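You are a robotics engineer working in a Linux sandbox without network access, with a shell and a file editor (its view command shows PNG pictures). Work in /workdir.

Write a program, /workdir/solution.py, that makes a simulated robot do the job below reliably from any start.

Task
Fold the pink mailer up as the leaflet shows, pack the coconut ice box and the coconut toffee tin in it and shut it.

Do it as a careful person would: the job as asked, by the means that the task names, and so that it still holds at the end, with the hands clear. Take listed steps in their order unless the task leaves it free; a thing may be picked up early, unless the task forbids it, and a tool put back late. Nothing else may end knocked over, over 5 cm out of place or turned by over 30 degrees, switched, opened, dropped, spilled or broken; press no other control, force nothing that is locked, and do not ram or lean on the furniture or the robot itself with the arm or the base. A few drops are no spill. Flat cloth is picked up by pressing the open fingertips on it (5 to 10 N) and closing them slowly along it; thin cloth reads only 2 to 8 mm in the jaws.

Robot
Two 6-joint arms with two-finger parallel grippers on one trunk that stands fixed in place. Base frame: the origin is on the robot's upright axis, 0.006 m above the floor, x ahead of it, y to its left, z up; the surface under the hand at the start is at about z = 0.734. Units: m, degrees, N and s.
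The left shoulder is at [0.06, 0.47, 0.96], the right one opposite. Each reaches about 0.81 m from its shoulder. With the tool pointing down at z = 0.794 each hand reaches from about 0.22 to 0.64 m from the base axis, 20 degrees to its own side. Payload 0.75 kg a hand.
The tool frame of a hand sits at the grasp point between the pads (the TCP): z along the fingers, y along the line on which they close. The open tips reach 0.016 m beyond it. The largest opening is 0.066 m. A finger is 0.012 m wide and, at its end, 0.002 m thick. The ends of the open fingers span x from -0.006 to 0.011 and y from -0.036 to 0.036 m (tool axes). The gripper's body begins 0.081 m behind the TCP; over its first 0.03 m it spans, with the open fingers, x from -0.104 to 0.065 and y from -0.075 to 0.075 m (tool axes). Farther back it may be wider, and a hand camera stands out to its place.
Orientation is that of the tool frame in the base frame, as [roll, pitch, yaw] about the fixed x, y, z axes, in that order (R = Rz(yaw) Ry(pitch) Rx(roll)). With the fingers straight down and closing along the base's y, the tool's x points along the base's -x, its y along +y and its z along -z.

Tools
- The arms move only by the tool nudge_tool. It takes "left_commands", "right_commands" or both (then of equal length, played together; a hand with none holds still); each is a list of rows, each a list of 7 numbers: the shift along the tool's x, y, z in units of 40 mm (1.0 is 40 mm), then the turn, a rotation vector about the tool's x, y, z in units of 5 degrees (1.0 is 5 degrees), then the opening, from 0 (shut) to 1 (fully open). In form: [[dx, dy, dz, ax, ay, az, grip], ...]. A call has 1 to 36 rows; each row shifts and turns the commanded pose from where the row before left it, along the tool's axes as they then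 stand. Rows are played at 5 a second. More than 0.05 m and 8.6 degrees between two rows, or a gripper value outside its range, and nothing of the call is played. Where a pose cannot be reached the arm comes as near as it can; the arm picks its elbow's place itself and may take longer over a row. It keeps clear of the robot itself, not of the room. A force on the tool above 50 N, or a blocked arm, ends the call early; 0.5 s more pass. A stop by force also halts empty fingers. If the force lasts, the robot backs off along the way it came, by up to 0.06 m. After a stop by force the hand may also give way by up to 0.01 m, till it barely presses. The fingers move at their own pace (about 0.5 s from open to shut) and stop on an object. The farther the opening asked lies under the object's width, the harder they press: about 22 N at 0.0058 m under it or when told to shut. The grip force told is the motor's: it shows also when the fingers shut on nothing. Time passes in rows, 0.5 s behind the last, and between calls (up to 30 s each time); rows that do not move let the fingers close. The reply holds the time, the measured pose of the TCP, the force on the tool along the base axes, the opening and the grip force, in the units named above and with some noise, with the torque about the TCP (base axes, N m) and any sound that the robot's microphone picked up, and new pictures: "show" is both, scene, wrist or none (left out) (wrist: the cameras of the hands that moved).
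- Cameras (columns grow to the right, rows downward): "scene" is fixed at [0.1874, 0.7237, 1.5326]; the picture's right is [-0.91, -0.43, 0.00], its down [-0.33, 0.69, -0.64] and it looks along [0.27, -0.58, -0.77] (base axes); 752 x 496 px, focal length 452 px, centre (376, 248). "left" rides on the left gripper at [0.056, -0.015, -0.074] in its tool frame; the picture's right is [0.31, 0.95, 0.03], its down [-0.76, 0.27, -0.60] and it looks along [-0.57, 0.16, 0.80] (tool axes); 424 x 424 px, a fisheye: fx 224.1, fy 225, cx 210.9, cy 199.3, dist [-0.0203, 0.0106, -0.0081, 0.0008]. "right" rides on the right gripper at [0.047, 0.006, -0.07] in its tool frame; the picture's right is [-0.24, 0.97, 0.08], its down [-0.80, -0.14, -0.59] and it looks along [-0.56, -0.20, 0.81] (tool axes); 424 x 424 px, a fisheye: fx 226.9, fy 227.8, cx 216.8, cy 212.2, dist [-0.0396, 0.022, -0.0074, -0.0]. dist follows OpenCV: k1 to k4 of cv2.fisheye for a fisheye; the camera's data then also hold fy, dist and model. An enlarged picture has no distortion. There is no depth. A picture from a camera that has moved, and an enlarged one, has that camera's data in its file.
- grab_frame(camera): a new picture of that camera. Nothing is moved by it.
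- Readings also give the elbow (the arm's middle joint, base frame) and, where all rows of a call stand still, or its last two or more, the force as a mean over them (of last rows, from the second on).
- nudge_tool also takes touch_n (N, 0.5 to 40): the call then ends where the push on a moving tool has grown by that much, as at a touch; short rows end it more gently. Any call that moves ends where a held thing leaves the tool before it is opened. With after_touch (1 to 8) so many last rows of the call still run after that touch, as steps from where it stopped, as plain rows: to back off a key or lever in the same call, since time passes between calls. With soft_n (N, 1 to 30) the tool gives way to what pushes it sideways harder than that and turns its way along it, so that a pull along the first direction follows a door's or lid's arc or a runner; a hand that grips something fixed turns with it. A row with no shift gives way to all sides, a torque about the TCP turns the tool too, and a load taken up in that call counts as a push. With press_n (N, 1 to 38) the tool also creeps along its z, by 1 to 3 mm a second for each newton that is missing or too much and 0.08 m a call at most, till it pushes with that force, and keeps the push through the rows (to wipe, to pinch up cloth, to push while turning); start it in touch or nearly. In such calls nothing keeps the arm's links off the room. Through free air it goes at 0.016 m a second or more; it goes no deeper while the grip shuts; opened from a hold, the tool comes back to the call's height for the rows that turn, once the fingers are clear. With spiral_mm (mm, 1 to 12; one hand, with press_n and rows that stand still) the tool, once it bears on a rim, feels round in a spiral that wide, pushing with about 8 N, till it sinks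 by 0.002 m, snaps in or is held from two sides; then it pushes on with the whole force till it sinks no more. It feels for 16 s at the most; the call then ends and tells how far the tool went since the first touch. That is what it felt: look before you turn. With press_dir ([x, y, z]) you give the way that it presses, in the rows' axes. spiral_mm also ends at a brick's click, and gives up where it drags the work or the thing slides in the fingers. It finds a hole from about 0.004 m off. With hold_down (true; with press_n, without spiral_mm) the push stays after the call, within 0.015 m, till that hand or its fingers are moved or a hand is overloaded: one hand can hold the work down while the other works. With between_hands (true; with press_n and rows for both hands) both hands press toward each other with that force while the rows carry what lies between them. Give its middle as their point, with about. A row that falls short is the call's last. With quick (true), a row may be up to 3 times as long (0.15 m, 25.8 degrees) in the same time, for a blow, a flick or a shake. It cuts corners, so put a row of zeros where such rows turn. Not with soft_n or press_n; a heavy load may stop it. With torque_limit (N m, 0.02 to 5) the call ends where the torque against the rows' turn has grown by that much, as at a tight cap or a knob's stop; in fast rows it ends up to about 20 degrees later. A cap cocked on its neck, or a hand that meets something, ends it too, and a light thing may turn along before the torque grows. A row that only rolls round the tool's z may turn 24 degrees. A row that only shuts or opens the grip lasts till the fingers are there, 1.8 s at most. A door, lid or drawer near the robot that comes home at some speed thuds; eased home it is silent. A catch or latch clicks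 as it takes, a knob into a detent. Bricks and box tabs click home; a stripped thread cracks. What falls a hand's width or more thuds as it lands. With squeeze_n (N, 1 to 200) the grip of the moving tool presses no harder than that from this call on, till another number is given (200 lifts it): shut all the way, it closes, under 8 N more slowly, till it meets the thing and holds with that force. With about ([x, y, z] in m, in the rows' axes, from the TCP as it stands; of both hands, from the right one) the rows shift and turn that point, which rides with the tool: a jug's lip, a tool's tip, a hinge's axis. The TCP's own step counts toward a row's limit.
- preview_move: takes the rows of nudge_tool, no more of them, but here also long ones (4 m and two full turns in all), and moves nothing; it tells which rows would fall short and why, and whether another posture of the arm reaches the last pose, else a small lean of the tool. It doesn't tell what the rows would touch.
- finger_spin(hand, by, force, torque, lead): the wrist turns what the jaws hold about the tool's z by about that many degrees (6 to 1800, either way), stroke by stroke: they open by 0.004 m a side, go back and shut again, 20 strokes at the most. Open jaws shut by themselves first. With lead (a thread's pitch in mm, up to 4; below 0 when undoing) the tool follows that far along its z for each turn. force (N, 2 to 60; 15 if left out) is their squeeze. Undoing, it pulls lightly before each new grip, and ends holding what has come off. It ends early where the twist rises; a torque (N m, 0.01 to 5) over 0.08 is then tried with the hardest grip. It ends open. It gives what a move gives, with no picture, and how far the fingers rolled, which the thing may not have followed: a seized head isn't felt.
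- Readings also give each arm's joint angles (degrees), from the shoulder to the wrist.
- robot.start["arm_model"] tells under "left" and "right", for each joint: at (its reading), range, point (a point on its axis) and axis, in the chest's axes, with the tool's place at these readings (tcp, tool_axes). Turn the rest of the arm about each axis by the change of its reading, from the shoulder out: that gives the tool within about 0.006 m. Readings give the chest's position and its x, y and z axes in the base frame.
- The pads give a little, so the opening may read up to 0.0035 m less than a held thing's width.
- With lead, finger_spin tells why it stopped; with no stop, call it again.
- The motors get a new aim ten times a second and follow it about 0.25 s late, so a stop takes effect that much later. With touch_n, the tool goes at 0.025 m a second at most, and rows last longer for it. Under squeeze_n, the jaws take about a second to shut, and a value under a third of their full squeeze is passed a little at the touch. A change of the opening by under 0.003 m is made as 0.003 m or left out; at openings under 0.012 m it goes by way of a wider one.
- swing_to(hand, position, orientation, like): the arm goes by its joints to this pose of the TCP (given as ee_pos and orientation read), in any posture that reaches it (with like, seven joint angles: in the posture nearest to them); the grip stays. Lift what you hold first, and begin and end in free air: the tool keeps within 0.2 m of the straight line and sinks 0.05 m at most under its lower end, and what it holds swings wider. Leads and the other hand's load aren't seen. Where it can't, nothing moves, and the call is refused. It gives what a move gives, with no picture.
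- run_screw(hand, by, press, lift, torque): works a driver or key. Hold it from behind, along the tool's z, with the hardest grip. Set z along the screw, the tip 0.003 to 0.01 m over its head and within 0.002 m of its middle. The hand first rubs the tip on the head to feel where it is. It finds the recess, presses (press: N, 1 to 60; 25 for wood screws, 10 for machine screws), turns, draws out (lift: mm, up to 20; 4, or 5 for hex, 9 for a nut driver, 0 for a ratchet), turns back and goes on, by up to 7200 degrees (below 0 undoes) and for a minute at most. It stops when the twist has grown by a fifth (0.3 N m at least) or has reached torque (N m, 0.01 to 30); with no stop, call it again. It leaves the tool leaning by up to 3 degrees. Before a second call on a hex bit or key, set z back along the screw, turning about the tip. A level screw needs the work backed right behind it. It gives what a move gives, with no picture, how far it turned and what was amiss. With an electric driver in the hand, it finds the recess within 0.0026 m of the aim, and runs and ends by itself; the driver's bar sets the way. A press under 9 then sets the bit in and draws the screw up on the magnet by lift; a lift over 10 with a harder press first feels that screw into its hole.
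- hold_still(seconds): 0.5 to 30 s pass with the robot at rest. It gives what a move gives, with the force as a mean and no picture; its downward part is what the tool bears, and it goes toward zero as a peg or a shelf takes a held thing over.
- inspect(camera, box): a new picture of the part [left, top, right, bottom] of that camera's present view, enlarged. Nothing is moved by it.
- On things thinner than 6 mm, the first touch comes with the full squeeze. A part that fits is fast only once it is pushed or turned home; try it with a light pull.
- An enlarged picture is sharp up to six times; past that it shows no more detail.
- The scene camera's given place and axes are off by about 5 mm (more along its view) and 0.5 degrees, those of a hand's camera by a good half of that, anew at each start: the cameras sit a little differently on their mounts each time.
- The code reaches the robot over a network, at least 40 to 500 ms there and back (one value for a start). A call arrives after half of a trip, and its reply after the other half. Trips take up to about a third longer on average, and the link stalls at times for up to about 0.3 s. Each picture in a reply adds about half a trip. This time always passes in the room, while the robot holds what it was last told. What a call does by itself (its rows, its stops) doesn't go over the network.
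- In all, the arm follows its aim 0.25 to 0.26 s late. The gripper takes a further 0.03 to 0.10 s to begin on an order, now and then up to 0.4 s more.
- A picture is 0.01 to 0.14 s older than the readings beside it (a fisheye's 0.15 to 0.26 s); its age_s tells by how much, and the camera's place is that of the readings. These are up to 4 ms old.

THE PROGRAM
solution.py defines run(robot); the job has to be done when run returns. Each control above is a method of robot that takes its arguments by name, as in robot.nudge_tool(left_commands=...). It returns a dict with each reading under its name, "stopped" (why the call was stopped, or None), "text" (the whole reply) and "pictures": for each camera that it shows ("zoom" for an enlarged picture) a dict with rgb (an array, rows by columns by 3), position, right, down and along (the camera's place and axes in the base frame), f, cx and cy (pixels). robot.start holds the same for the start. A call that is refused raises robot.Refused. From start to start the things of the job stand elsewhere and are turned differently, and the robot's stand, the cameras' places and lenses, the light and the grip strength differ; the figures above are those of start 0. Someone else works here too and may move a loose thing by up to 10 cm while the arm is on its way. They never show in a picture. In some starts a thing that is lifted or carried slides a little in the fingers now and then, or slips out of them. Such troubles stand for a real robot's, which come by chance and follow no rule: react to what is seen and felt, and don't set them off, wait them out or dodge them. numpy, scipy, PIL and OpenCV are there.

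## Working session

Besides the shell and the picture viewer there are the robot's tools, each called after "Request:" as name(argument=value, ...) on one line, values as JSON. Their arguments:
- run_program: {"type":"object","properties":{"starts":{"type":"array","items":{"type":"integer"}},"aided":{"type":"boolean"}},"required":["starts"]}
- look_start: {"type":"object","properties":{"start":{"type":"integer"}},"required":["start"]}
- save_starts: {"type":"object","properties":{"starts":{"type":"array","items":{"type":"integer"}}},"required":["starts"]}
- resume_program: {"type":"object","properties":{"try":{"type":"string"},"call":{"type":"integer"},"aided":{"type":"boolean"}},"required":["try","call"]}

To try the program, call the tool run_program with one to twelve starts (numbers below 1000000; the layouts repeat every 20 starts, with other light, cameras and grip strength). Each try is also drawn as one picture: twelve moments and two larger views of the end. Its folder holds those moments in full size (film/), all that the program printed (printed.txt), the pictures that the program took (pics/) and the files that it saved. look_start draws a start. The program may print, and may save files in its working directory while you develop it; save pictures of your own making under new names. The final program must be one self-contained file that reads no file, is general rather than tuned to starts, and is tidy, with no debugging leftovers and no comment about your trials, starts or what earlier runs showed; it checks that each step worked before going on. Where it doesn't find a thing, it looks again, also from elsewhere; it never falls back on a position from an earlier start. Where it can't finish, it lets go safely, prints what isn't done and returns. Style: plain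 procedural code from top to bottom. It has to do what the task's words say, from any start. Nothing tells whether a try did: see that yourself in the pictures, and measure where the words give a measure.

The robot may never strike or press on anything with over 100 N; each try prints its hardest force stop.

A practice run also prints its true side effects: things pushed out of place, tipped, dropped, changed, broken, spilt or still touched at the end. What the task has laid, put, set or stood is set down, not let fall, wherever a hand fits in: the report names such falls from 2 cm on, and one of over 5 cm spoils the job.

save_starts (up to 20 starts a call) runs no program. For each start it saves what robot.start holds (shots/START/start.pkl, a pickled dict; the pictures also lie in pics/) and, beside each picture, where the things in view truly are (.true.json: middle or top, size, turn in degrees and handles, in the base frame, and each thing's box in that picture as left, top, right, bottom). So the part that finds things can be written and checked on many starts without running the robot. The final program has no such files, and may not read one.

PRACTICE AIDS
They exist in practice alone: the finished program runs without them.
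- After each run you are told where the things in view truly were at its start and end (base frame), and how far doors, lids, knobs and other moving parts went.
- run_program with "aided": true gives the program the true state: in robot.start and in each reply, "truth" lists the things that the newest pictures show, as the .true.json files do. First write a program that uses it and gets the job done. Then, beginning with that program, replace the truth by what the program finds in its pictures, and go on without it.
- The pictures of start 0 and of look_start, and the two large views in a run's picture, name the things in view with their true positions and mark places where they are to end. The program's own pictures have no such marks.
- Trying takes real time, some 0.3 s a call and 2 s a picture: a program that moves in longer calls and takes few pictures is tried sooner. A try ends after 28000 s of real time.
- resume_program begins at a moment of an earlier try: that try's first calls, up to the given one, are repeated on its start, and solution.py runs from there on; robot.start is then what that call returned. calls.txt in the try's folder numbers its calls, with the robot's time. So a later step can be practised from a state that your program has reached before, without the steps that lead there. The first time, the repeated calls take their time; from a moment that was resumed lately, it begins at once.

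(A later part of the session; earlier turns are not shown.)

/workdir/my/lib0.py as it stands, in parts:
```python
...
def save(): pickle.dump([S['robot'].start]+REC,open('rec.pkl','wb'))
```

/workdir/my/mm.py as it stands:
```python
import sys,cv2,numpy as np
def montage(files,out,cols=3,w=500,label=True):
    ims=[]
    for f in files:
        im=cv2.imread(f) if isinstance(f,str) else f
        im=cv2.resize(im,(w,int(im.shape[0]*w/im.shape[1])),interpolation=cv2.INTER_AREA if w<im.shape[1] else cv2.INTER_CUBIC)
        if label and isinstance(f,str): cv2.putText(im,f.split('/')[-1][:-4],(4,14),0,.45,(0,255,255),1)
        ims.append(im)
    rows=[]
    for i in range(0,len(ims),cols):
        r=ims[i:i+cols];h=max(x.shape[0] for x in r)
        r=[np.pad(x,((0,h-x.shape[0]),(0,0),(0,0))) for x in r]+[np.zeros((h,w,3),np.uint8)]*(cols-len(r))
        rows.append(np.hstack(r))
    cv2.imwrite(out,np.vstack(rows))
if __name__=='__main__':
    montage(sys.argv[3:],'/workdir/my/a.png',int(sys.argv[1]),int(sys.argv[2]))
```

View /workdir/my/a.png

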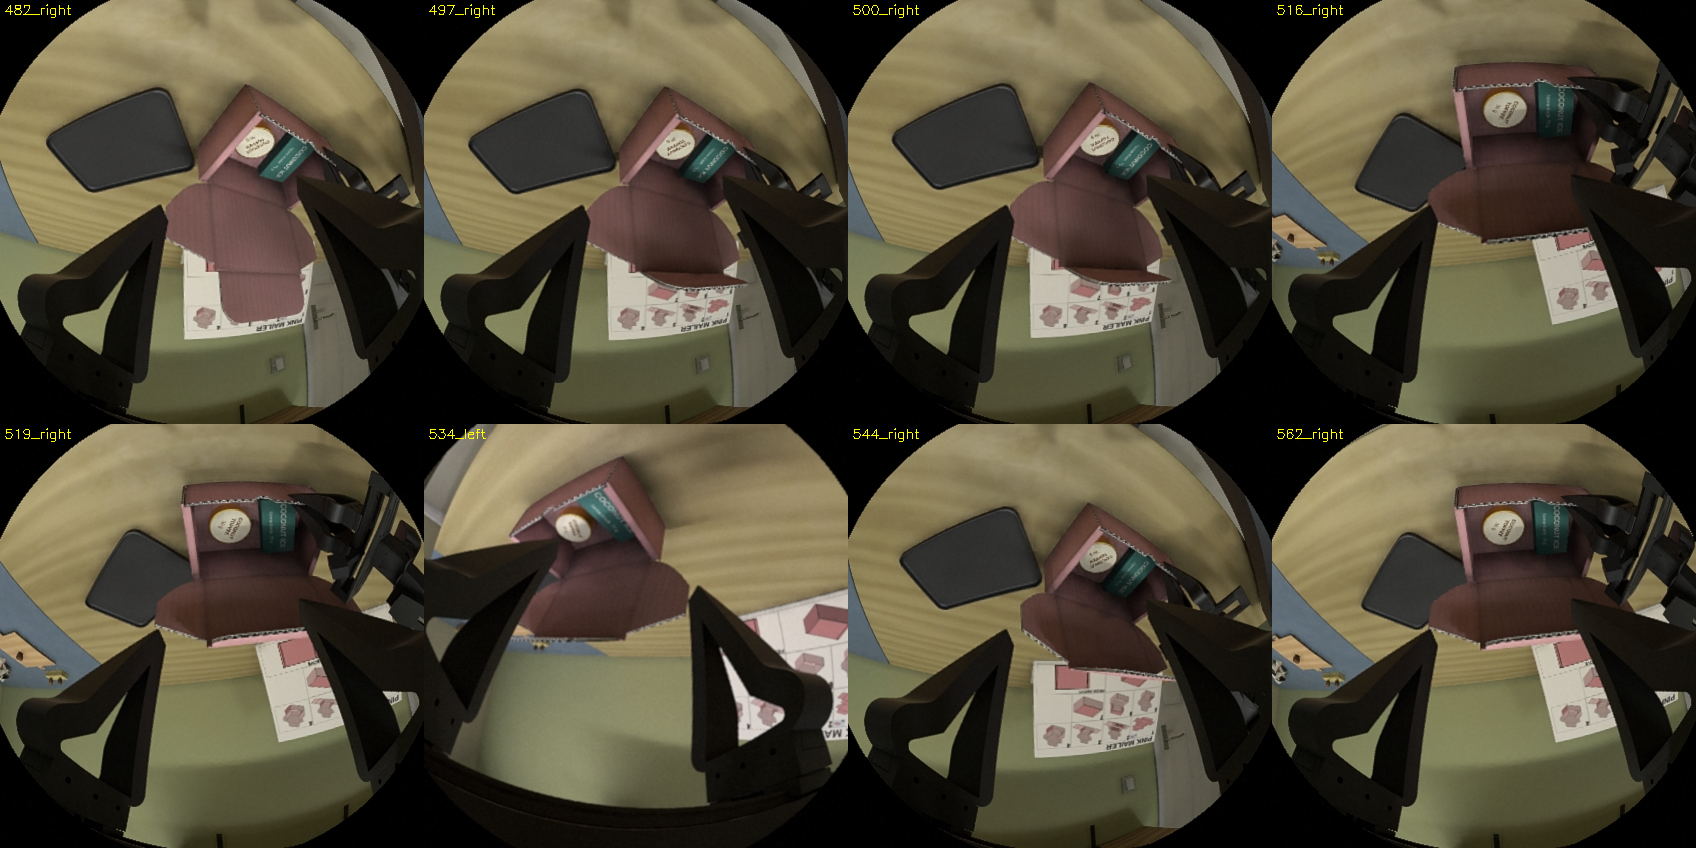

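```bash
cd /workdir && cat src/10_geometry.py | sed -n 1,200p | grep -A12 "def lean\|def at(\|def sided\|def carried"; cat src/50_moves.py
```

```text
def lean(toward, tilt, jaws):
    """Tool axes: the jaws close along azimuth `jaws`, then the wrist leans toward azimuth `toward`."""
    down = rot_z(jaws - 90) @ np.diag([-1.0, 1, -1])
    return rot((-sin(toward), cos(toward), 0), tilt) @ down


# ---------------------------------------------------------------- moves in the mailer's frame

def at(point, axes, gap=0.0, finger=0):
    """A waypoint: the tips' middle, or the inner edge of one fingertip (+1, -1), at a point of the mailer."""
    return pose(np.asarray(point, float) - axes @ (3, finger * gap / 2, TIP), axes), gap


def shifted(waypoint, u=0.0, v=0.0, z=0.0):
    return pose((u, v, z)) @ waypoint[0], waypoint[1]


def opened(waypoint, gap):
    return waypoint[0], gap


def on(panel, point, folds):
    return apply(panel_poses(folds)[panel], point)


def carried(waypoint, panel, folds):
    """A waypoint on the flat blank, taken along by a panel."""
    return panel_poses(folds)[panel] @ waypoint[0], waypoint[1]


def sided(side, waypoint):
    """A waypoint on the mailer's left, mirrored if it is meant for the right."""
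    flip = np.diag([1, SIDES[side], 1, 1])
    return flip @ waypoint[0] @ flip, waypoint[1]


def ended(end, waypoint):
    """A waypoint at the mailer's back, mirrored if it is meant for the front."""
    return np.diag([ENDS[end], 1, 1, 1]) @ waypoint[0] @ np.diag([1, ENDS[end], 1, 1]), waypoint[1]


def here(hand):
    """The waypoint that the hand was last sent to."""
    return inv(world['mailer']) @ forward(arms[hand], arms[hand]['q'])[0], arms[hand]['gap']


def distance_to(goal):
    """How far the mailer is from a pose; a degree counts as 3 mm."""
    return norm(twist(world['mailer'], goal) * (1, 1, 1, 3, 3, 3))


def missed(hand, waypoint):
    """How far the fingertips are from a waypoint."""
    return apply(inv(world['mailer']) @ true_tool(hand), (3, 0, TIP)) - apply(waypoint[0], (3, 0, TIP))


def posture(hand, waypoint, flipped=False):
    """Joint angles for a waypoint, with the elbow up and the wrist bent the usual or the other way."""
    arm, goal = arms[hand], world['mailer'] @ waypoint[0]
    tool, _, p = forward(arm, np.zeros(6))
    wrist = apply(goal @ inv(tool), p[4]) - p[1]
    upper, fore = p[2] - p[1], norm(p[4] - p[2])
    span = min(norm(wrist), norm(upper) + fore - 1)
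    bend = np.arccos(span / (norm(upper) + fore)) / RAD
    crank = np.arctan2(upper[0], upper[2]) / RAD
    way = np.sign(arm['axis'][0, 2])
    q = np.array([way * np.arctan2(wrist[1], wrist[0]) / RAD, np.arccos(unit(wrist)[2]) / RAD - bend - crank,
                  2 * bend + crank, 0, 0, 0])
    turn = Rotation.from_matrix(forward(arm, q)[0][:3, :3].T @ goal[:3, :3])
    q[3:] = turn.as_euler('ZYZ', degrees=True) * (way, 1, way)
    if flipped:
        q[3:] = q[3] % 360 - 180, -q[4], q[5] % 360 - 180
    return inverse(arm, goal, q)


def line_path(hand, waypoints, step, turn=6.0, start=None):
    """Rows along straight lines of the fingertips through the waypoints."""
    arm, reach = arms[hand], pose((0, 0, TIP))
    q, gap = start or (arm['q'], arm['gap'])
    last, rows = forward(arm, q)[0] @ reach, []
    for tool, end_gap in waypoints:
        there = world['mailer'] @ tool @ reach
        way = twist(last, there)
        n = int(max(norm(way[:3]) / step, norm(way[3:]) / turn, abs(end_gap - gap) / 22) - 1e-3) + 1
        for k in range(1, n + 1):
            new = inverse(arm, blend(last, there, k / n) @ inv(reach), q)[0]
            parts = int(np.abs(new - q).max() / 11) + 1
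            rows += [(q + (new - q) * j / parts, gap + (end_gap - gap) * k / n) for j in range(1, parts + 1)]
            q = new
        last, gap = there, end_gap
    return rows


def bulk(arm, q):
    """Centres of the balls that stand for the hand and the forearm."""
    tool, _, p = forward(arm, q)
    return np.vstack([apply(tool, HAND_BALLS[:, :3]), p[4] + np.outer((0.2, 0.4), p[2] - p[4])])


def awkwardness(arm, q, obstacles):
    """How near a posture comes to a straight wrist, where the arm loses its way, to the deck or to obstacles."""
    centres = np.array([bulk(arm, q), bulk(arm, q - arm['zero'])])      # the robot shuns its deck by its readings
    space = norm(np.maximum(centres[..., ::2] - DECK, 0), axis=2).min(0)
    if len(obstacles):
        space = np.minimum(space, norm(centres[0, :, None] - obstacles, axis=2).min(1))
    return max(16 - abs(q[4]), 0) + max(12 - (space - [*HAND_BALLS[:, 3], 40, 40]).min(), 0)


def best_posture(hand, waypoints, obstacles=()):
    """The posture for the first waypoint from which the arm follows the others best, and how badly it does."""
    arm, options = arms[hand], []
    for flipped in (False, True):
        first, miss = posture(hand, waypoints[0], flipped)
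        q, worst = first, norm(miss) + awkwardness(arm, first, obstacles)
        for waypoint in waypoints[1:]:
            rows = line_path(hand, [waypoint], 30, 15, (q, waypoint[1]))
            q = rows[-1][0]
            worst = max(worst, norm(twist(forward(arm, q)[0], world['mailer'] @ waypoint[0])),
                        *[awkwardness(arm, row[0], obstacles) for row in rows])
        options.append((worst + 0.002 * np.abs(first - arm['q']).sum() + 0.3 * flipped, first, worst))
    return min(options, key=lambda option: option[0])[1:]


def approach(hand, *waypoints):
    """Swing to the first waypoint; the wrist is turned over well away from the work."""
    arm = arms[hand]
    q = best_posture(hand, waypoints)[0]
    if q[4] * arm['q'][4] < 0 or np.abs(q - arm['q'])[3:].max() > 110:
        swing(hand, np.r_[PARK[:3], arm['q'][3:]])
        swing(hand, np.r_[PARK[:3], q[3:]])
    swing(hand, q)


def move(hand, *waypoints, step=15.0, **options):
    play({hand: line_path(hand, waypoints, step)}, **options)


def go_and_open(hand, waypoint):
    approach(hand, waypoint)
    if arms[hand]['gap'] < JAW:
        play({hand: [(arms[hand]['q'], JAW)] * 2})


def park(hand):
    swing(hand, np.r_[PARK[:3], arms[hand]['q'][3:]])
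    swing(hand, PARK)


def withdraw(hand):
    """Let go of whatever the hand touches and take it out of the way."""
    arm = arms[hand]
    arm['hold'] = None
    tool = inv(world['mailer']) @ true_tool(hand)
    if tool[2, 3] < 260:
        free = shifted((tool, JAW), z=3)
        eased, back = opened(free, min(arm['width'] + 10, JAW)), shifted(free, *(-65 * tool[:3, 2]))
        for waypoint in (eased, free, back, shifted(back, z=np.clip(230 - back[0][2, 3], 0, 130))):
            try:
                move(hand, waypoint, waypoint, step=10, squeeze_n=200)
            except RuntimeError:
                continue
    park(hand)


def pressing(hand, force, gap, rows=4):
    """Rows that build up a force (N, the mailer's axes) on what the fingers touch."""
    arm = arms[hand]
    q = true_joints(arm)
    torque = forward(arm, q)[1][:3].T @ world['mailer'][:3, :3] @ force / RAD / 1000
    return [(q + GIVE * torque * k / rows, gap) for k in range(1, rows + 1)]
```

```bash
cd /workdir && cat src/40_vision.py
```

```text
# ---------------------------------------------------------------- pictures

def told_camera(picture):
    return pose(1000 * np.array(picture['position']), squared_up([picture[k] for k in ('right', 'down', 'along')]))


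def project(picture, points):
    """Pixels of points given in the camera's axes."""
    centre = [picture['cx'], picture['cy']]
    if 'dist' not in picture:
        return points[..., :2] / np.maximum(points[..., 2:], 1) * picture['f'] + centre
    r = norm(points[..., :2], axis=-1, keepdims=True) + 1e-9
    angle = np.arctan2(r, points[..., 2:])
    bent = angle * np.polyval([*picture['dist'][::-1], 1], np.minimum(angle, 1.3) ** 2)
    return points[..., :2] / r * bent * [picture['f'], picture['fy']] + centre


def seen(picture, points):
    return project(picture, apply(inv(picture['pose']), points))


def sample(image, pixels):
    return cv2.remap(image, np.float32(pixels[..., 0]), np.float32(pixels[..., 1]), cv2.INTER_LINEAR)


def develop(picture, camera, gap, pink_level):
    """Add maps of the things' colours and their votes: +1 for that colour, -1 for another, 0 where unseen."""
    smooth = cv2.GaussianBlur(picture['rgb'].astype(np.float32), (0, 0), 0.8)
    red, green, blue = np.log(smooth + 8).transpose(2, 0, 1)
    clear = np.zeros(red.shape, np.uint8)
    cv2.fillConvexPoly(clear, cv2.convexHull(cv2.findNonZero(np.uint8(cv2.blur(smooth.max(2), (5, 5)) > 14))), 1)
    for s in (1, -1):
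        finger = np.array([(3 + k * half, s * (gap / 2 + out), TIP - back) for back, half, thick in FINGER
                           for k in (1, -1) for out in (0, thick)])
        finger = np.vstack([np.linspace(corner, finger, 4).reshape(-1, 3) for corner in finger])
        cv2.fillConvexPoly(clear, cv2.convexHull(np.int32(project(picture, apply(inv(camera), finger)))), 0)
    clear = np.float32(cv2.erode(clear, np.ones((7, 7))))
    light = smooth.max(2) / np.percentile(smooth.max(2), 75)
    pink = 0.6 * red + blue - 1.6 * green
    level = np.percentile(pink[light * clear > 0.4], 97) if pink_level is None else pink_level
    pale = np.minimum(green, blue)
    maps = dict(pink=pink - level + 0.14, teal=(green - red - np.abs(blue - green) / 2 - 0.25) / 2.5,
                pale=(pale - np.percentile(pale, 99.8) + 0.4) / 5, dark=-np.log(light + 0.55) / 3)
    votes = {name: np.float32(np.clip(image / 0.06, -1, 1) * clear) for name, image in maps.items()}
    open_view = np.float32(clear * ((light > 0.33) | (cv2.blur(votes['pink'], (5, 5)) > 0)))
    votes['pink'] *= open_view
    picture.update(maps={name: np.float32(image) for name, image in maps.items()}, votes=votes, pink_level=level,
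                   light=np.float32(light), usable=dict(pink=open_view, teal=clear, pale=clear, dark=clear))


def hand_picture(hand):
    """A picture from a hand's camera, with that camera's true pose."""
    arm = arms[hand]
    wait(0.5)
    picture = world['robot'].grab_frame(camera=hand)['pictures'][hand]
    camera = arm['camera'] @ offset(arm['mount'])
    picture['pose'] = true_tool(hand) @ camera
    develop(picture, camera, arm['width'], arm['pink_level'])
    return picture


def search(picture, colour, frame, pieces, reach, turns, step):
    """The level pose round `frame` at which an outline parts this colour best from the rest."""
    pieces = pieces[::len(pieces) // 90 + 1]
    points, eye = pieces.mean(1), apply(inv(frame), picture['pose'][:3, 3])
    outward = 0.8 * step * unit(np.cross(pieces[:, 1] - pieces[:, 0], points - eye) * (1, 1, 0))
    probes, signs = np.vstack([points - outward, points + outward]), np.repeat((1, -1), len(points))
    steps = step * np.arange(-(reach // step), reach // step + 1)
    shifts, options = np.stack(np.meshgrid(steps, steps, 0), -1).reshape(-1, 3), []
    for turn in turns:
        turned = frame @ level_pose((0, 0, 0, turn))
        votes = sample(picture['votes'][colour], seen(picture, apply(turned, probes) + shifts[:, None]))
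        score = (votes * signs).mean(1) - 0.03 * norm(shifts, axis=1) / reach - 1e-4 * abs(turn)
        options.append((score.max(), pose(shifts[score.argmax()]) @ turned))
    return max(options, key=lambda option: option[0])[1]


def on_screen(picture, pieces):
    """The middles of an outline's pieces in the picture, and their outward normals."""
    ends = seen(picture, pieces)
    return ends.mean(1), unit(ends[:, 1] - ends[:, 0])[:, ::-1] * (1, -1)


def colour_edges(picture, colour, pixels, normals, reach):
    """Along each normal, where the colour ends: the distances, and which of them were found."""
    steps = np.arange(-reach - 3, reach + 3.01, 0.5)
    lines = pixels[:, None] + steps[None, :, None] * normals[:, None]
    kernel = np.r_[-6:7] * np.exp(-np.r_[-6:7] ** 2 / 12)
    values = sample(picture['maps'][colour], lines)
    drop = -cv2.filter2D(values, -1, kernel[None] / kernel[7:].sum())[:, 6:-6]
    fair = (sample(picture['usable'][colour], lines[:, 12:]) > 0.9) & (values[:, :-12] > -0.04)
    i, best = np.arange(len(pixels)), np.argmax(drop * fair, 1)
    k = np.clip(best, 1, drop.shape[1] - 2)
    before, peak, after = drop[i, k - 1], drop[i, k], drop[i, k + 1]
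    found = (peak > 0.07) & fair[i, k] & (k == best) & (peak >= before) & (peak >= after)
    light = sample(picture['light'], lines) + 0.05
    glare = 0.8 * np.log(light[i, k + 12] / light[i, k])        # blur moves a change of colour to the darker side
    return steps[6:-6][k] + 0.25 * (before - after) / np.minimum(before + after - 2 * peak, -1e-6) + glare, found


def fit_outline(picture, colour, outline, spread, reaches):
    """Vary a shape within `spread` until its outline lies on the colour's edges.

    outline(x) picks the pieces that show at x and gives a function for their places. The result is x,
    the fit's normal matrix, the number of pieces that lie on an edge and their share of those in view.
    """
    x, free = np.zeros(len(spread)), np.eye(len(spread))[np.flatnonzero(spread)]
    for reach in reaches:
        pieces = outline(x)
        pixels, normals = on_screen(picture, pieces(x))
        if len(pixels) < 15:
            return x, None, 0, 0
        distance, found = colour_edges(picture, colour, pixels, normals, reach)
        edges, usual = pixels + distance[:, None] * normals, max(reach / 6, 0.7)

        def misfit(y):
            across = ((on_screen(picture, pieces(y @ free))[0] - edges) * normals).sum(1)[found] / usual
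            return np.r_[usual * np.sign(across) * np.sqrt(np.log1p(across ** 2)), y / (free @ spread)]

        fit = least_squares(misfit, free @ x, x_scale=free @ spread, max_nfev=15, ftol=1e-3)
        x = fit.x @ free
    count = (np.abs(fit.fun[:found.sum()]) < 0.85).sum()
    in_view = sample(picture['usable'][colour], (pixels + 3 * normals)[None]) > 0.9
    return x, fit.jac.T @ fit.jac, count, count / max(in_view.sum(), 1)


def silhouette(picture, mailer, folds, zoom):
    """The mailer's mask in a picture, and the rims of the faces that it shows, clockwise as seen."""
    eye = apply(inv(mailer), picture['pose'][:3, 3])
    inside = np.array([(eye - m[:3, 3]) @ m[:3, 2] > BOARD / 2 for m in panel_poses(folds).values()])
    rims = np.where(inside[RIM_PANEL, None, None], RIM + (0, 0, BOARD), RIM[:, ::-1] + (0, 0, 0.7))
    corners = np.int32(16 * zoom * seen(picture, apply(mailer, folded(folds, rims)[:, 0])))
    mask = np.zeros(zoom * np.array(picture['rgb'].shape[:2]), np.uint8)
    for panel in range(len(PANELS)):
        cv2.fillPoly(mask, [corners[RIM_PANEL == panel]], 1, shift=4)
    return mask, rims


def mailer_outline(picture, mailer, folds):
    """The pieces of the blank that make the mailer's outline in a picture, and their panels."""
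    mask, rims = silhouette(picture, mailer, folds, 3)
    pixels, normals = on_screen(picture, apply(mailer, folded(folds, rims)))
    across = sample(mask, 3 * (pixels[:, None] + np.array([[-2.5], [0.7], [2], [4]]) * normals[:, None]))
    outer = (across == (1, 0, 0, 0)).all(1)
    return rims[outer], RIM_PANEL[outer]


def search_mailer(picture, mailer, folds, reach, turns, height=70):
    pieces = folded(folds, *mailer_outline(picture, mailer, folds))
    pieces = pieces[pieces[:, 0, 2] < height]
    return search(picture, 'pink', mailer, pieces, reach, turns, 7) if len(pieces) > 15 else mailer


def search_fold(picture, mailer, folds, panel):
    """The angle of a panel that explains the picture best; the expected one where that does not tell."""
    def score(angle):
        mask = silhouette(picture, mailer, {**folds, panel: angle}, 1)[0]
        return (picture['votes']['pink'] * mask).sum() - 1.5 * abs(angle - folds.get(panel, 0))

    return max([folds.get(panel, 0), *range(0, 131, 5 if panel in ('back', 'lid') else 10)], key=score)


def fit_mailer(picture, mailer, folds, spread, slack, reaches):
    """Fit the mailer's pose within `spread` and its folds within `slack`; then as fit_outline."""
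    def state(x):
        changes = dict(zip(slack, x[6:]))
        return mailer @ offset(x), {name: folds.get(name, 0) + changes.get(name, 0) for name in PANELS}

    def outline(x):
        pieces = mailer_outline(picture, *state(x))
        return lambda y: apply(state(y)[0], folded(state(y)[1], *pieces))

    x, *quality = fit_outline(picture, 'pink', outline, np.r_[spread, list(slack.values())], reaches)
    return (*state(x), *quality)


def track_mailer(picture, mailer, folds, loose):
    """The mailer's pose and folds in a picture, how many pieces of its outline bear them out, and their share."""
    fits, loose = [], [*loose] if folds.get('left outer') else ['back', *loose]
    for height in (70, 300):
        found, angles = search_mailer(picture, mailer, folds, 125, range(-20, 21, 5), height), dict(folds)
        for panel in loose + loose if len(loose) > 1 else loose:        # twice, as they hang on each other
            angles[panel] = search_fold(picture, found, angles, panel)
        slack = {name: 15 if 'ear' in name else 5 if name in loose or folds.get(name) else 1.5
                 for name in list(PANELS)[1:]}
        found, angles, _, count, share = fit_mailer(picture, found, angles, (50, 50, 0, 1, 1, 30), slack, (12, 8, 5, 3))
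        fits.append((level_pose((*found[:3, 3], heading(found))), angles, count, share))
        if share > 0.85:
            break
    return max(fits, key=lambda fit: fit[2] * fit[3])


def rounded(length, width, radius):
    """The clockwise outline of a rectangle with round corners."""
    return in_pieces([np.array(corner) * (length / 2 - radius, width / 2 - radius) + (radius * cos(a), radius * sin(a))
                      for k, corner in enumerate(((1, 1), (1, -1), (-1, -1), (-1, 1)))
                      for a in (np.arange(85, 0, -10) if radius else np.zeros(1)) - 90 * k], 5)


# colour, outline of the top, how far that colour runs down the sides, usual width, turns that look different
SHAPES = {'ice box': ('teal', rounded(90, 48, 0), 19, 48, range(0, 180, 9)),
          'toffee tin': ('pale', rounded(51, 51, 25.5), 0, 55.5, [0]),
          'tray': ('dark', rounded(200, 150, 18), 5, 150, range(0, 180, 9))}


def find_thing(picture, name, near, reach):
    """Look for a sweet or the tray, with its top at the height of `near` and within `reach` of it."""
    colour, top, depth, width, turns = SHAPES[name]
    frame = search(picture, colour, pose(near), top - (0, 0, depth / 2), reach, turns, 5 + width // 25)

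    def sized(pieces, x):
        return apply(frame @ offset(x), pieces * (1 + x[6] + x[7], 1 + x[6], 1))

    def outline(x):
        eye = apply(inv(frame @ offset(x)), picture['pose'][:3, 3])
        side_shows = np.cross(top[:, 1] - top[:, 0], eye - top[:, 0])[:, 2] > 0
        return lambda y: sized(top - side_shows[:, None, None] * (0, 0, depth), y)

    oblong = len(turns) > 1
    spread = np.array([20, 20, 0, 0, 0, 20 * oblong, 0.1, 0.1 * oblong])
    x, _, count, share = fit_outline(picture, colour, outline, spread, (12, 8, 5, 3))
    if count < 0.55 * len(top) or share < 0.65 or np.abs(x[6:]).max() > 0.18:
        return None
    return dict(top=apply(frame, x[:3]), turn=heading(frame @ offset(x)), width=width * (1 + x[6]),
                outline=sized(top[:, 0], x), shown=count / len(top))
```

```bash
cd /workdir && python3 my/mm.py 5 340 $(ls runs/078_start89/pics/*.png | tail -31 | head -15)
```

```text
(no output)
```

View /workdir/my/a.png

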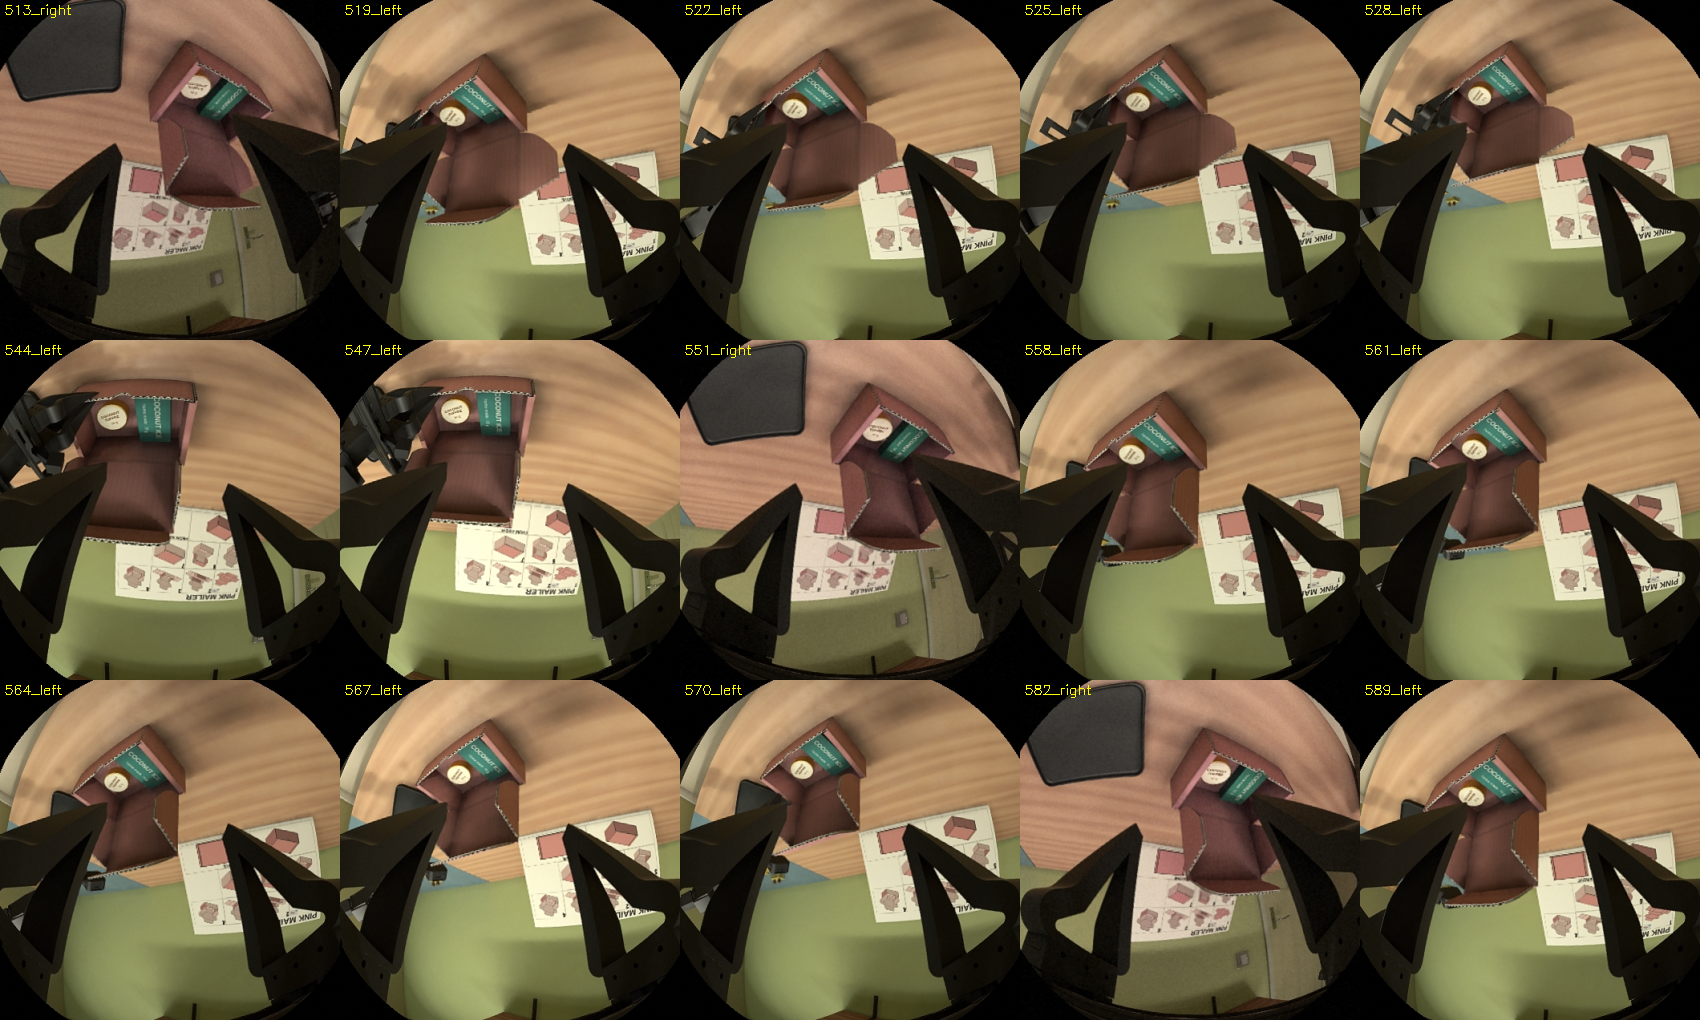

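```bash
cd /workdir && python3 my/mm.py 5 340 $(ls runs/078_start92/pics/*.png | tail -5) $(ls runs/078_start90/pics/*.png | tail -22 | head -15)
```

```text
(no output)
```

View /workdir/my/a.png

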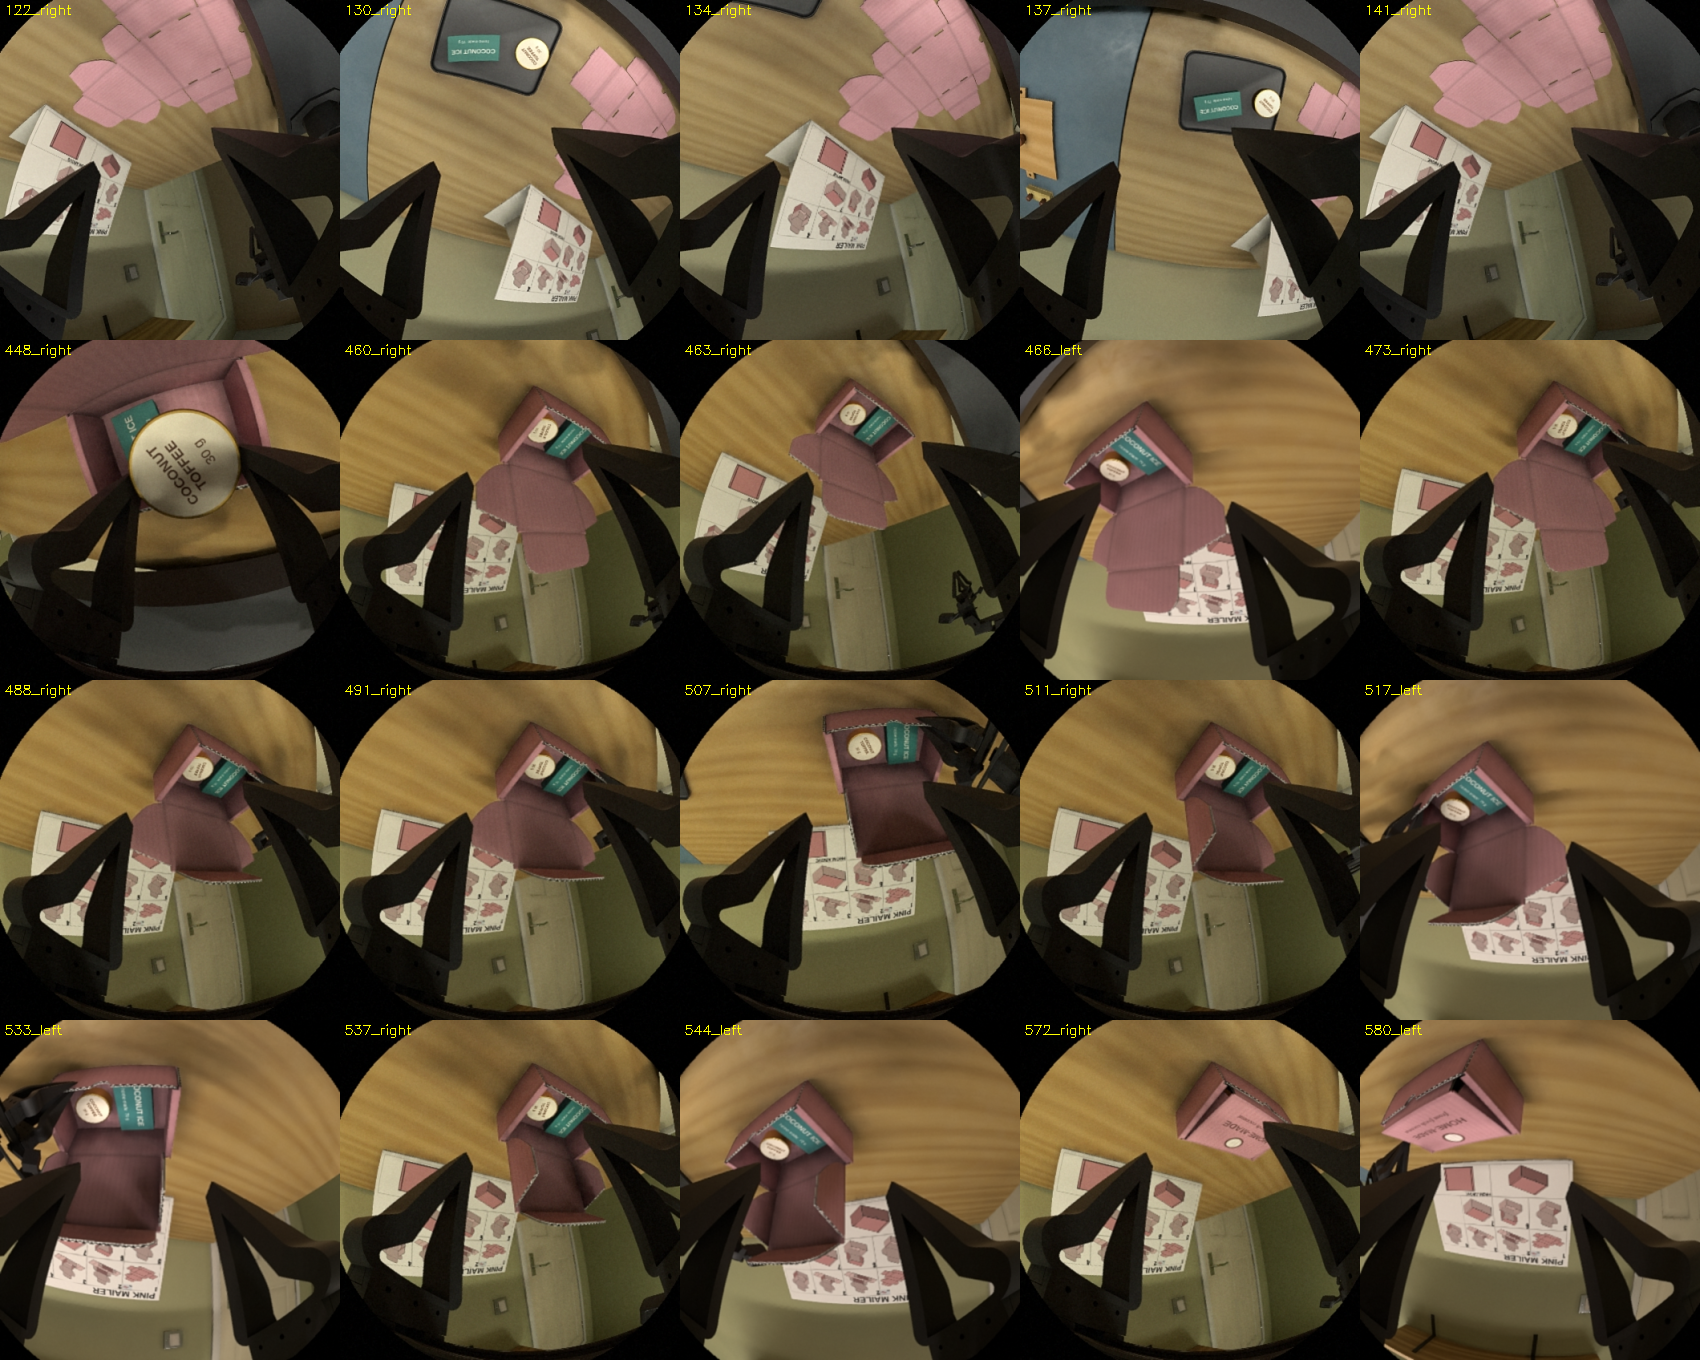

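```bash
cd /workdir && python3 - <<'E'
from PIL import Image
d='runs/078_start90/pics/'
items=[('463_right',(110,20,300,210)),('507_right',(150,10,340,200)),('533_left',(60,30,250,220)),('544_left',(60,50,250,240)),('572_right',(170,30,360,220)),('580_left',(20,10,220,210))]
o=Image.new('RGB',(1500,1000))
for i,(n,b) in enumerate(items):
    o.paste(Image.open(d+n+'.png').crop(b).resize((500,500),Image.BICUBIC).point(lambda v:min(255,v*1.4)),(i%3*500,i//3*500))
o.save('my/a.png')
E
cat src/65_pack.py
```

```text
# ---------------------------------------------------------------- packing

def packing_route(name, toward, tilt):
    """Waypoints from the grip on a sweet, round the lid's wing, to its place on the mailer's floor."""
    sweet, into_mailer = world[name], inv(world['mailer'])
    top = apply(into_mailer, sweet['top'])
    grip = at(top - (0, 0, 10), lean(toward, tilt, toward - 90))
    s = 1 if name == 'ice box' else -1
    outer_edge = sum(world[each]['width'] for each in SWEETS) / 2 + 7
    slant = 0.7 * outer_edge - 28                   # keeps the outer finger off the side wall
    point = (2, outer_edge - sweet['width'], BOARD) + rot((1, 0, 0), slant) @ (0, sweet['width'] / 2, 9)
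    point[1] = s * point[1] - 1.5
    level, slanted = [side_axes(angle, min(abs(tilt), 28)) @ rot_z(0 if tilt > 0 else 180) for angle in (0, -slant * s)]
    clear = np.array([0.6 * top[0], min(top[1], -290), 68])
    return [grip, shifted(grip, z=30), shifted(grip, *0.5 * (clear - top)[:2], 45), at(clear, lean(0, 0, 150)),
            at((-20, -230, 60), level), at((-20, -150, 60), level), at((-20, -150, 110), level),
            at((-20, 12 * s, 110), level), at((0, 18 * s, 80), level), at(point + (0, -s, 14), slanted),
            at(point, slanted)]


def choose_grip(name):
    """The least awkward way to take a sweet: how awkward, the azimuth that the wrist leans toward, and its tilt."""
    sweet, options = world[name], []
    other = world[SWEETS[1 - SWEETS.index(name)]]
    rim = folded(world['folds'])[:, 0]
    lid = apply(world['mailer'], rim[rim[:, 2] > 70][::2])
    turn = sweet['turn'] - heading(world['mailer'])
    for tilt in (-16, 28, 40):
        placing = best_posture('right', packing_route(name, 0, tilt)[4:])[1]
        for toward in range(0, 360, 30) if name == 'toffee tin' else (turn, turn + 180):
            route = packing_route(name, toward, tilt)
            fingers = apply(world['mailer'] @ route[0][0], [(3, 36, TIP), (3, -36, TIP)])
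            space = norm(other['outline'][:, None, :2] - fingers[:, :2], axis=2).min()
            taking = best_posture('right', [shifted(route[0], z=70), *route[:5]], lid)[1]
            options.append((taking + placing + 0.08 * abs(tilt) + 0.5 * max(22 - space, 0), toward, tilt))
    return min(options)


def hover_over(name):
    """Bring the right hand over a sweet and measure the sweet from there; gives the route for packing it."""
    for _ in range(4):
        _, toward, tilt = choose_grip(name)
        route, expected = packing_route(name, toward, tilt), world[name]
        approach('right', shifted(route[0], z=165), *route[:5])
        move('right', shifted(opened(route[0], JAW), z=70), step=25)
        on_tray = outside('tray', expected['top']) < 0
        near = np.r_[expected['top'][:2], world['mailer'][2, 3] + SWEET_HEIGHT + on_tray * TRAY_FLOOR]
        sweet = find_thing(hand_picture('right'), name, near, 110)
        check(sweet, f'the {name} is no longer where it was')
        world[name], turned = sweet, (sweet['turn'] - expected['turn'] + 90) % 180 - 90
        if norm(sweet['top'] - near) < 20 and abs(turned) < 10:
            return packing_route(name, toward + turned, tilt)
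        move('right', shifted(here('right'), z=95), step=25)
    raise RuntimeError(f'the {name} does not stay in place')


def grip_sweet(name, route):
    wide = opened(route[0], min(world[name]['width'] + 12, JAW))
    move('right', shifted(wide, z=22))
    move('right', wide, step=5)
    check(missed('right', wide)[2] < 5, f'a finger landed on the {name}')
    move('right', route[0], route[0], squeeze_n=12)
    move('right', route[1], step=8)
    check(abs(arms['right']['width'] - world[name]['width']) < 7, f'the {name} is not in the jaws')


def loosen():
    loose = opened(here('right'), arms['right']['width'] + 8)
    move('right', loose, loose, loose)
    return loose


def lower_sweet(name, route):
    """Lower a sweet from above the mailer onto its floor."""
    for attempt in range(3):
        check(glance('right'), 'the mailer is no longer where it was')
        move('right', *route[8:10], step=8)
        if norm(missed('right', route[9])) < 6:
            move('right', route[10], step=3)
            if missed('right', route[10])[2] < 6 + 3 * attempt:
                return
        move('right', route[9], route[8], route[7], step=8)
    raise RuntimeError(f'the {name} does not reach the floor')


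def move_sweet(name):
    """Carry a sweet into the mailer; it is taken back if the way is blocked."""
    route = hover_over(name)
    grip_sweet(name, route)
    try:
        for first, last in ((2, 6), (6, 8)):
            move('right', *route[first:last], step=18)
            check(norm(missed('right', route[last - 1])) < 12, f'the {name} met something on its way')
            check(arms['right']['width'] > 30, f'the {name} slipped out of the jaws')
        lower_sweet(name, route)
    except RuntimeError:
        if arms['right']['width'] > 30:
            nearest = min(range(1, 9), key=lambda k: norm(missed('right', route[k])))
            move('right', *route[nearest:0:-1])
            move('right', route[0], step=4)
            loosen()
        raise
    loose = loosen()
    world[name]['top'] = apply(world['mailer'], loose[0][:3, 3])
    move('right', shifted(loose, v=-0.2 * loose[0][1, 3], z=25), step=8)
    move('right', *[opened(waypoint, loose[1]) for waypoint in route[-3:-5:-1]], step=12)
    move('right', shifted(opened(here('right'), JAW), u=-20, v=-100, z=40), step=25, squeeze_n=200)
```

View /workdir/my/a.png

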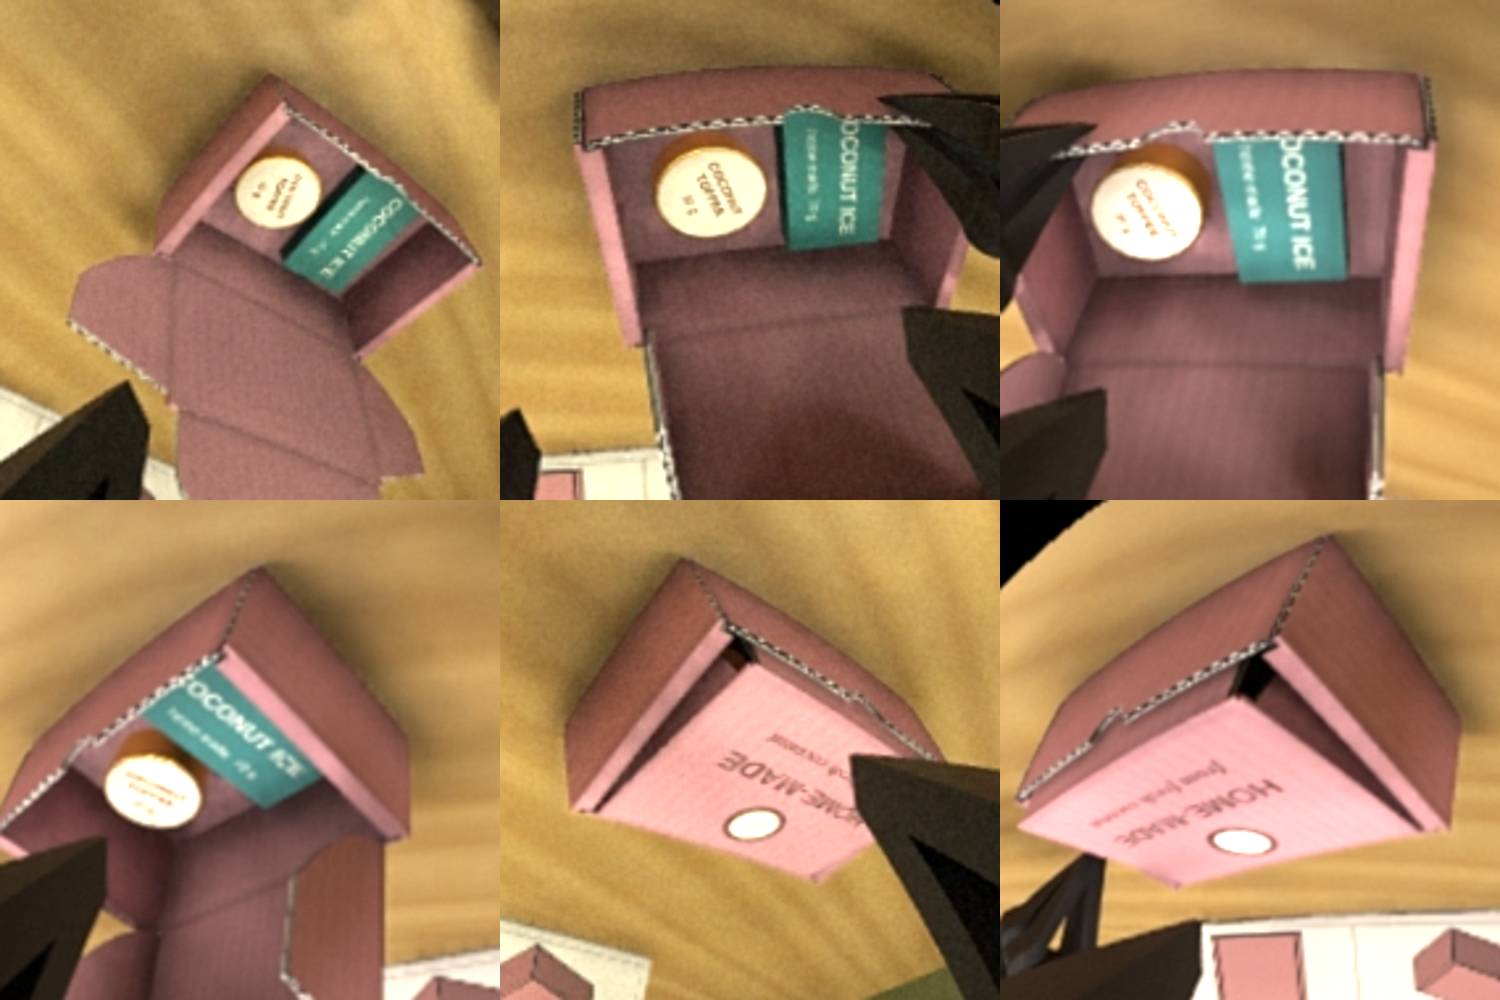

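```bash
cd /workdir && cat my/v.py; cat my/env.py 2>/dev/null | head -60; ./S 047 048 052 054 070 074 077 | grep "==" | sed 's/\[.*ice/ice/' | awk '{printf "%s | ", substr($0,13)} NR%3==0{print ""}'
```

```text
exec(open('/workdir/my/env.py').read())
def dev(d,level=None):
    p=d['pic'];h=d['hand'];develop(p,inv(d['tool'][h])@p['pose'],d['width'][h],level);return p
def levels(run):
    import re
    st=run.split('start')[1];L={'left':[],'right':[]}
    for d in hp('*start'+st,'calibration_view'): L[d['hand']].append(dev(d)['pink_level'])
    return {h:np.median(v) for h,v in L.items()}
def overlay(p,m,f,txt='',zoom=2):
    im=cv2.resize(p['rgb'][:,:,::-1],None,fx=zoom,fy=zoom,interpolation=cv2.INTER_CUBIC)
    for c in cv2.findContours(np.uint8(p['usable']['teal']),0,1)[0]: cv2.polylines(im,[c*zoom],True,(255,120,0),1)
    if m is not None:
        px,n=on_screen(p,apply(m,folded(f,*mailer_outline(p,m,f))));ds,fo=colour_edges(p,'pink',px,n,3)
        for q,dd,ff in zip(px,ds,fo): cv2.circle(im,tuple(np.int32((q+.5)*zoom*16-8).tolist()),20,(0,255,0) if ff and abs(dd)<1.2 else (0,255,255) if ff else (0,0,255),-1,16,4)
    cv2.putText(im,txt,(4,14*zoom),0,.5*zoom,(0,255,255),zoom);return im
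import glob,sys,json
for _f in sorted(glob.glob('/workdir/src/[0-9]*.py'))+['/workdir/src/dev.py']: exec(compile(open(_f).read(),_f,'exec'))
sys.path.insert(0,'/workdir/my');from mm import montage
def load_start(i):
    s=pickle.load(open(f'/workdir/shots/{i}/start.pkl','rb'));T={}
    for c in ['scene','left','right']:
        for t in json.load(open(f'/workdir/shots/{i}/pics/000_{c}.true.json'))['things']: T[t['name']]=t
    return s,T
def load_pic(f):
    p=json.load(open(f[:-4]+'.json'));p['rgb']=cv2.imread(f)[:,:,::-1].copy();return p
def hp(pattern='*',who=None):
    for f in sorted(glob.glob(f'/workdir/runs/{pattern}/hp/*.pkl')):
        d=pickle.load(open(f,'rb'));d['name']=f.split('/')[-3].replace('start','')+'/'+f[-7:-4]
        if who is None or who in d['who']: yield d
25 ice 7.1 31.6 3 tin 0.8 -28.4  RW=95 LW=96 | 27 ice 5.9 32.3 3 tin 2.3 -29.  RW=96 LW=97 | 28 ice 7.7 34.7 4 tin 1.6 -32.5  LW=95 | 
29 ice 6.5 30.4 4 tin 2.1 -37.3  RW=96 LW=95 | 30 ice 5.7 32.6 4 tin 4.5 -29.8  RW=97 LW=97 | 32 ice 5.4 34.5 4 tin 1.1 -32.6  RW=95 | 
```

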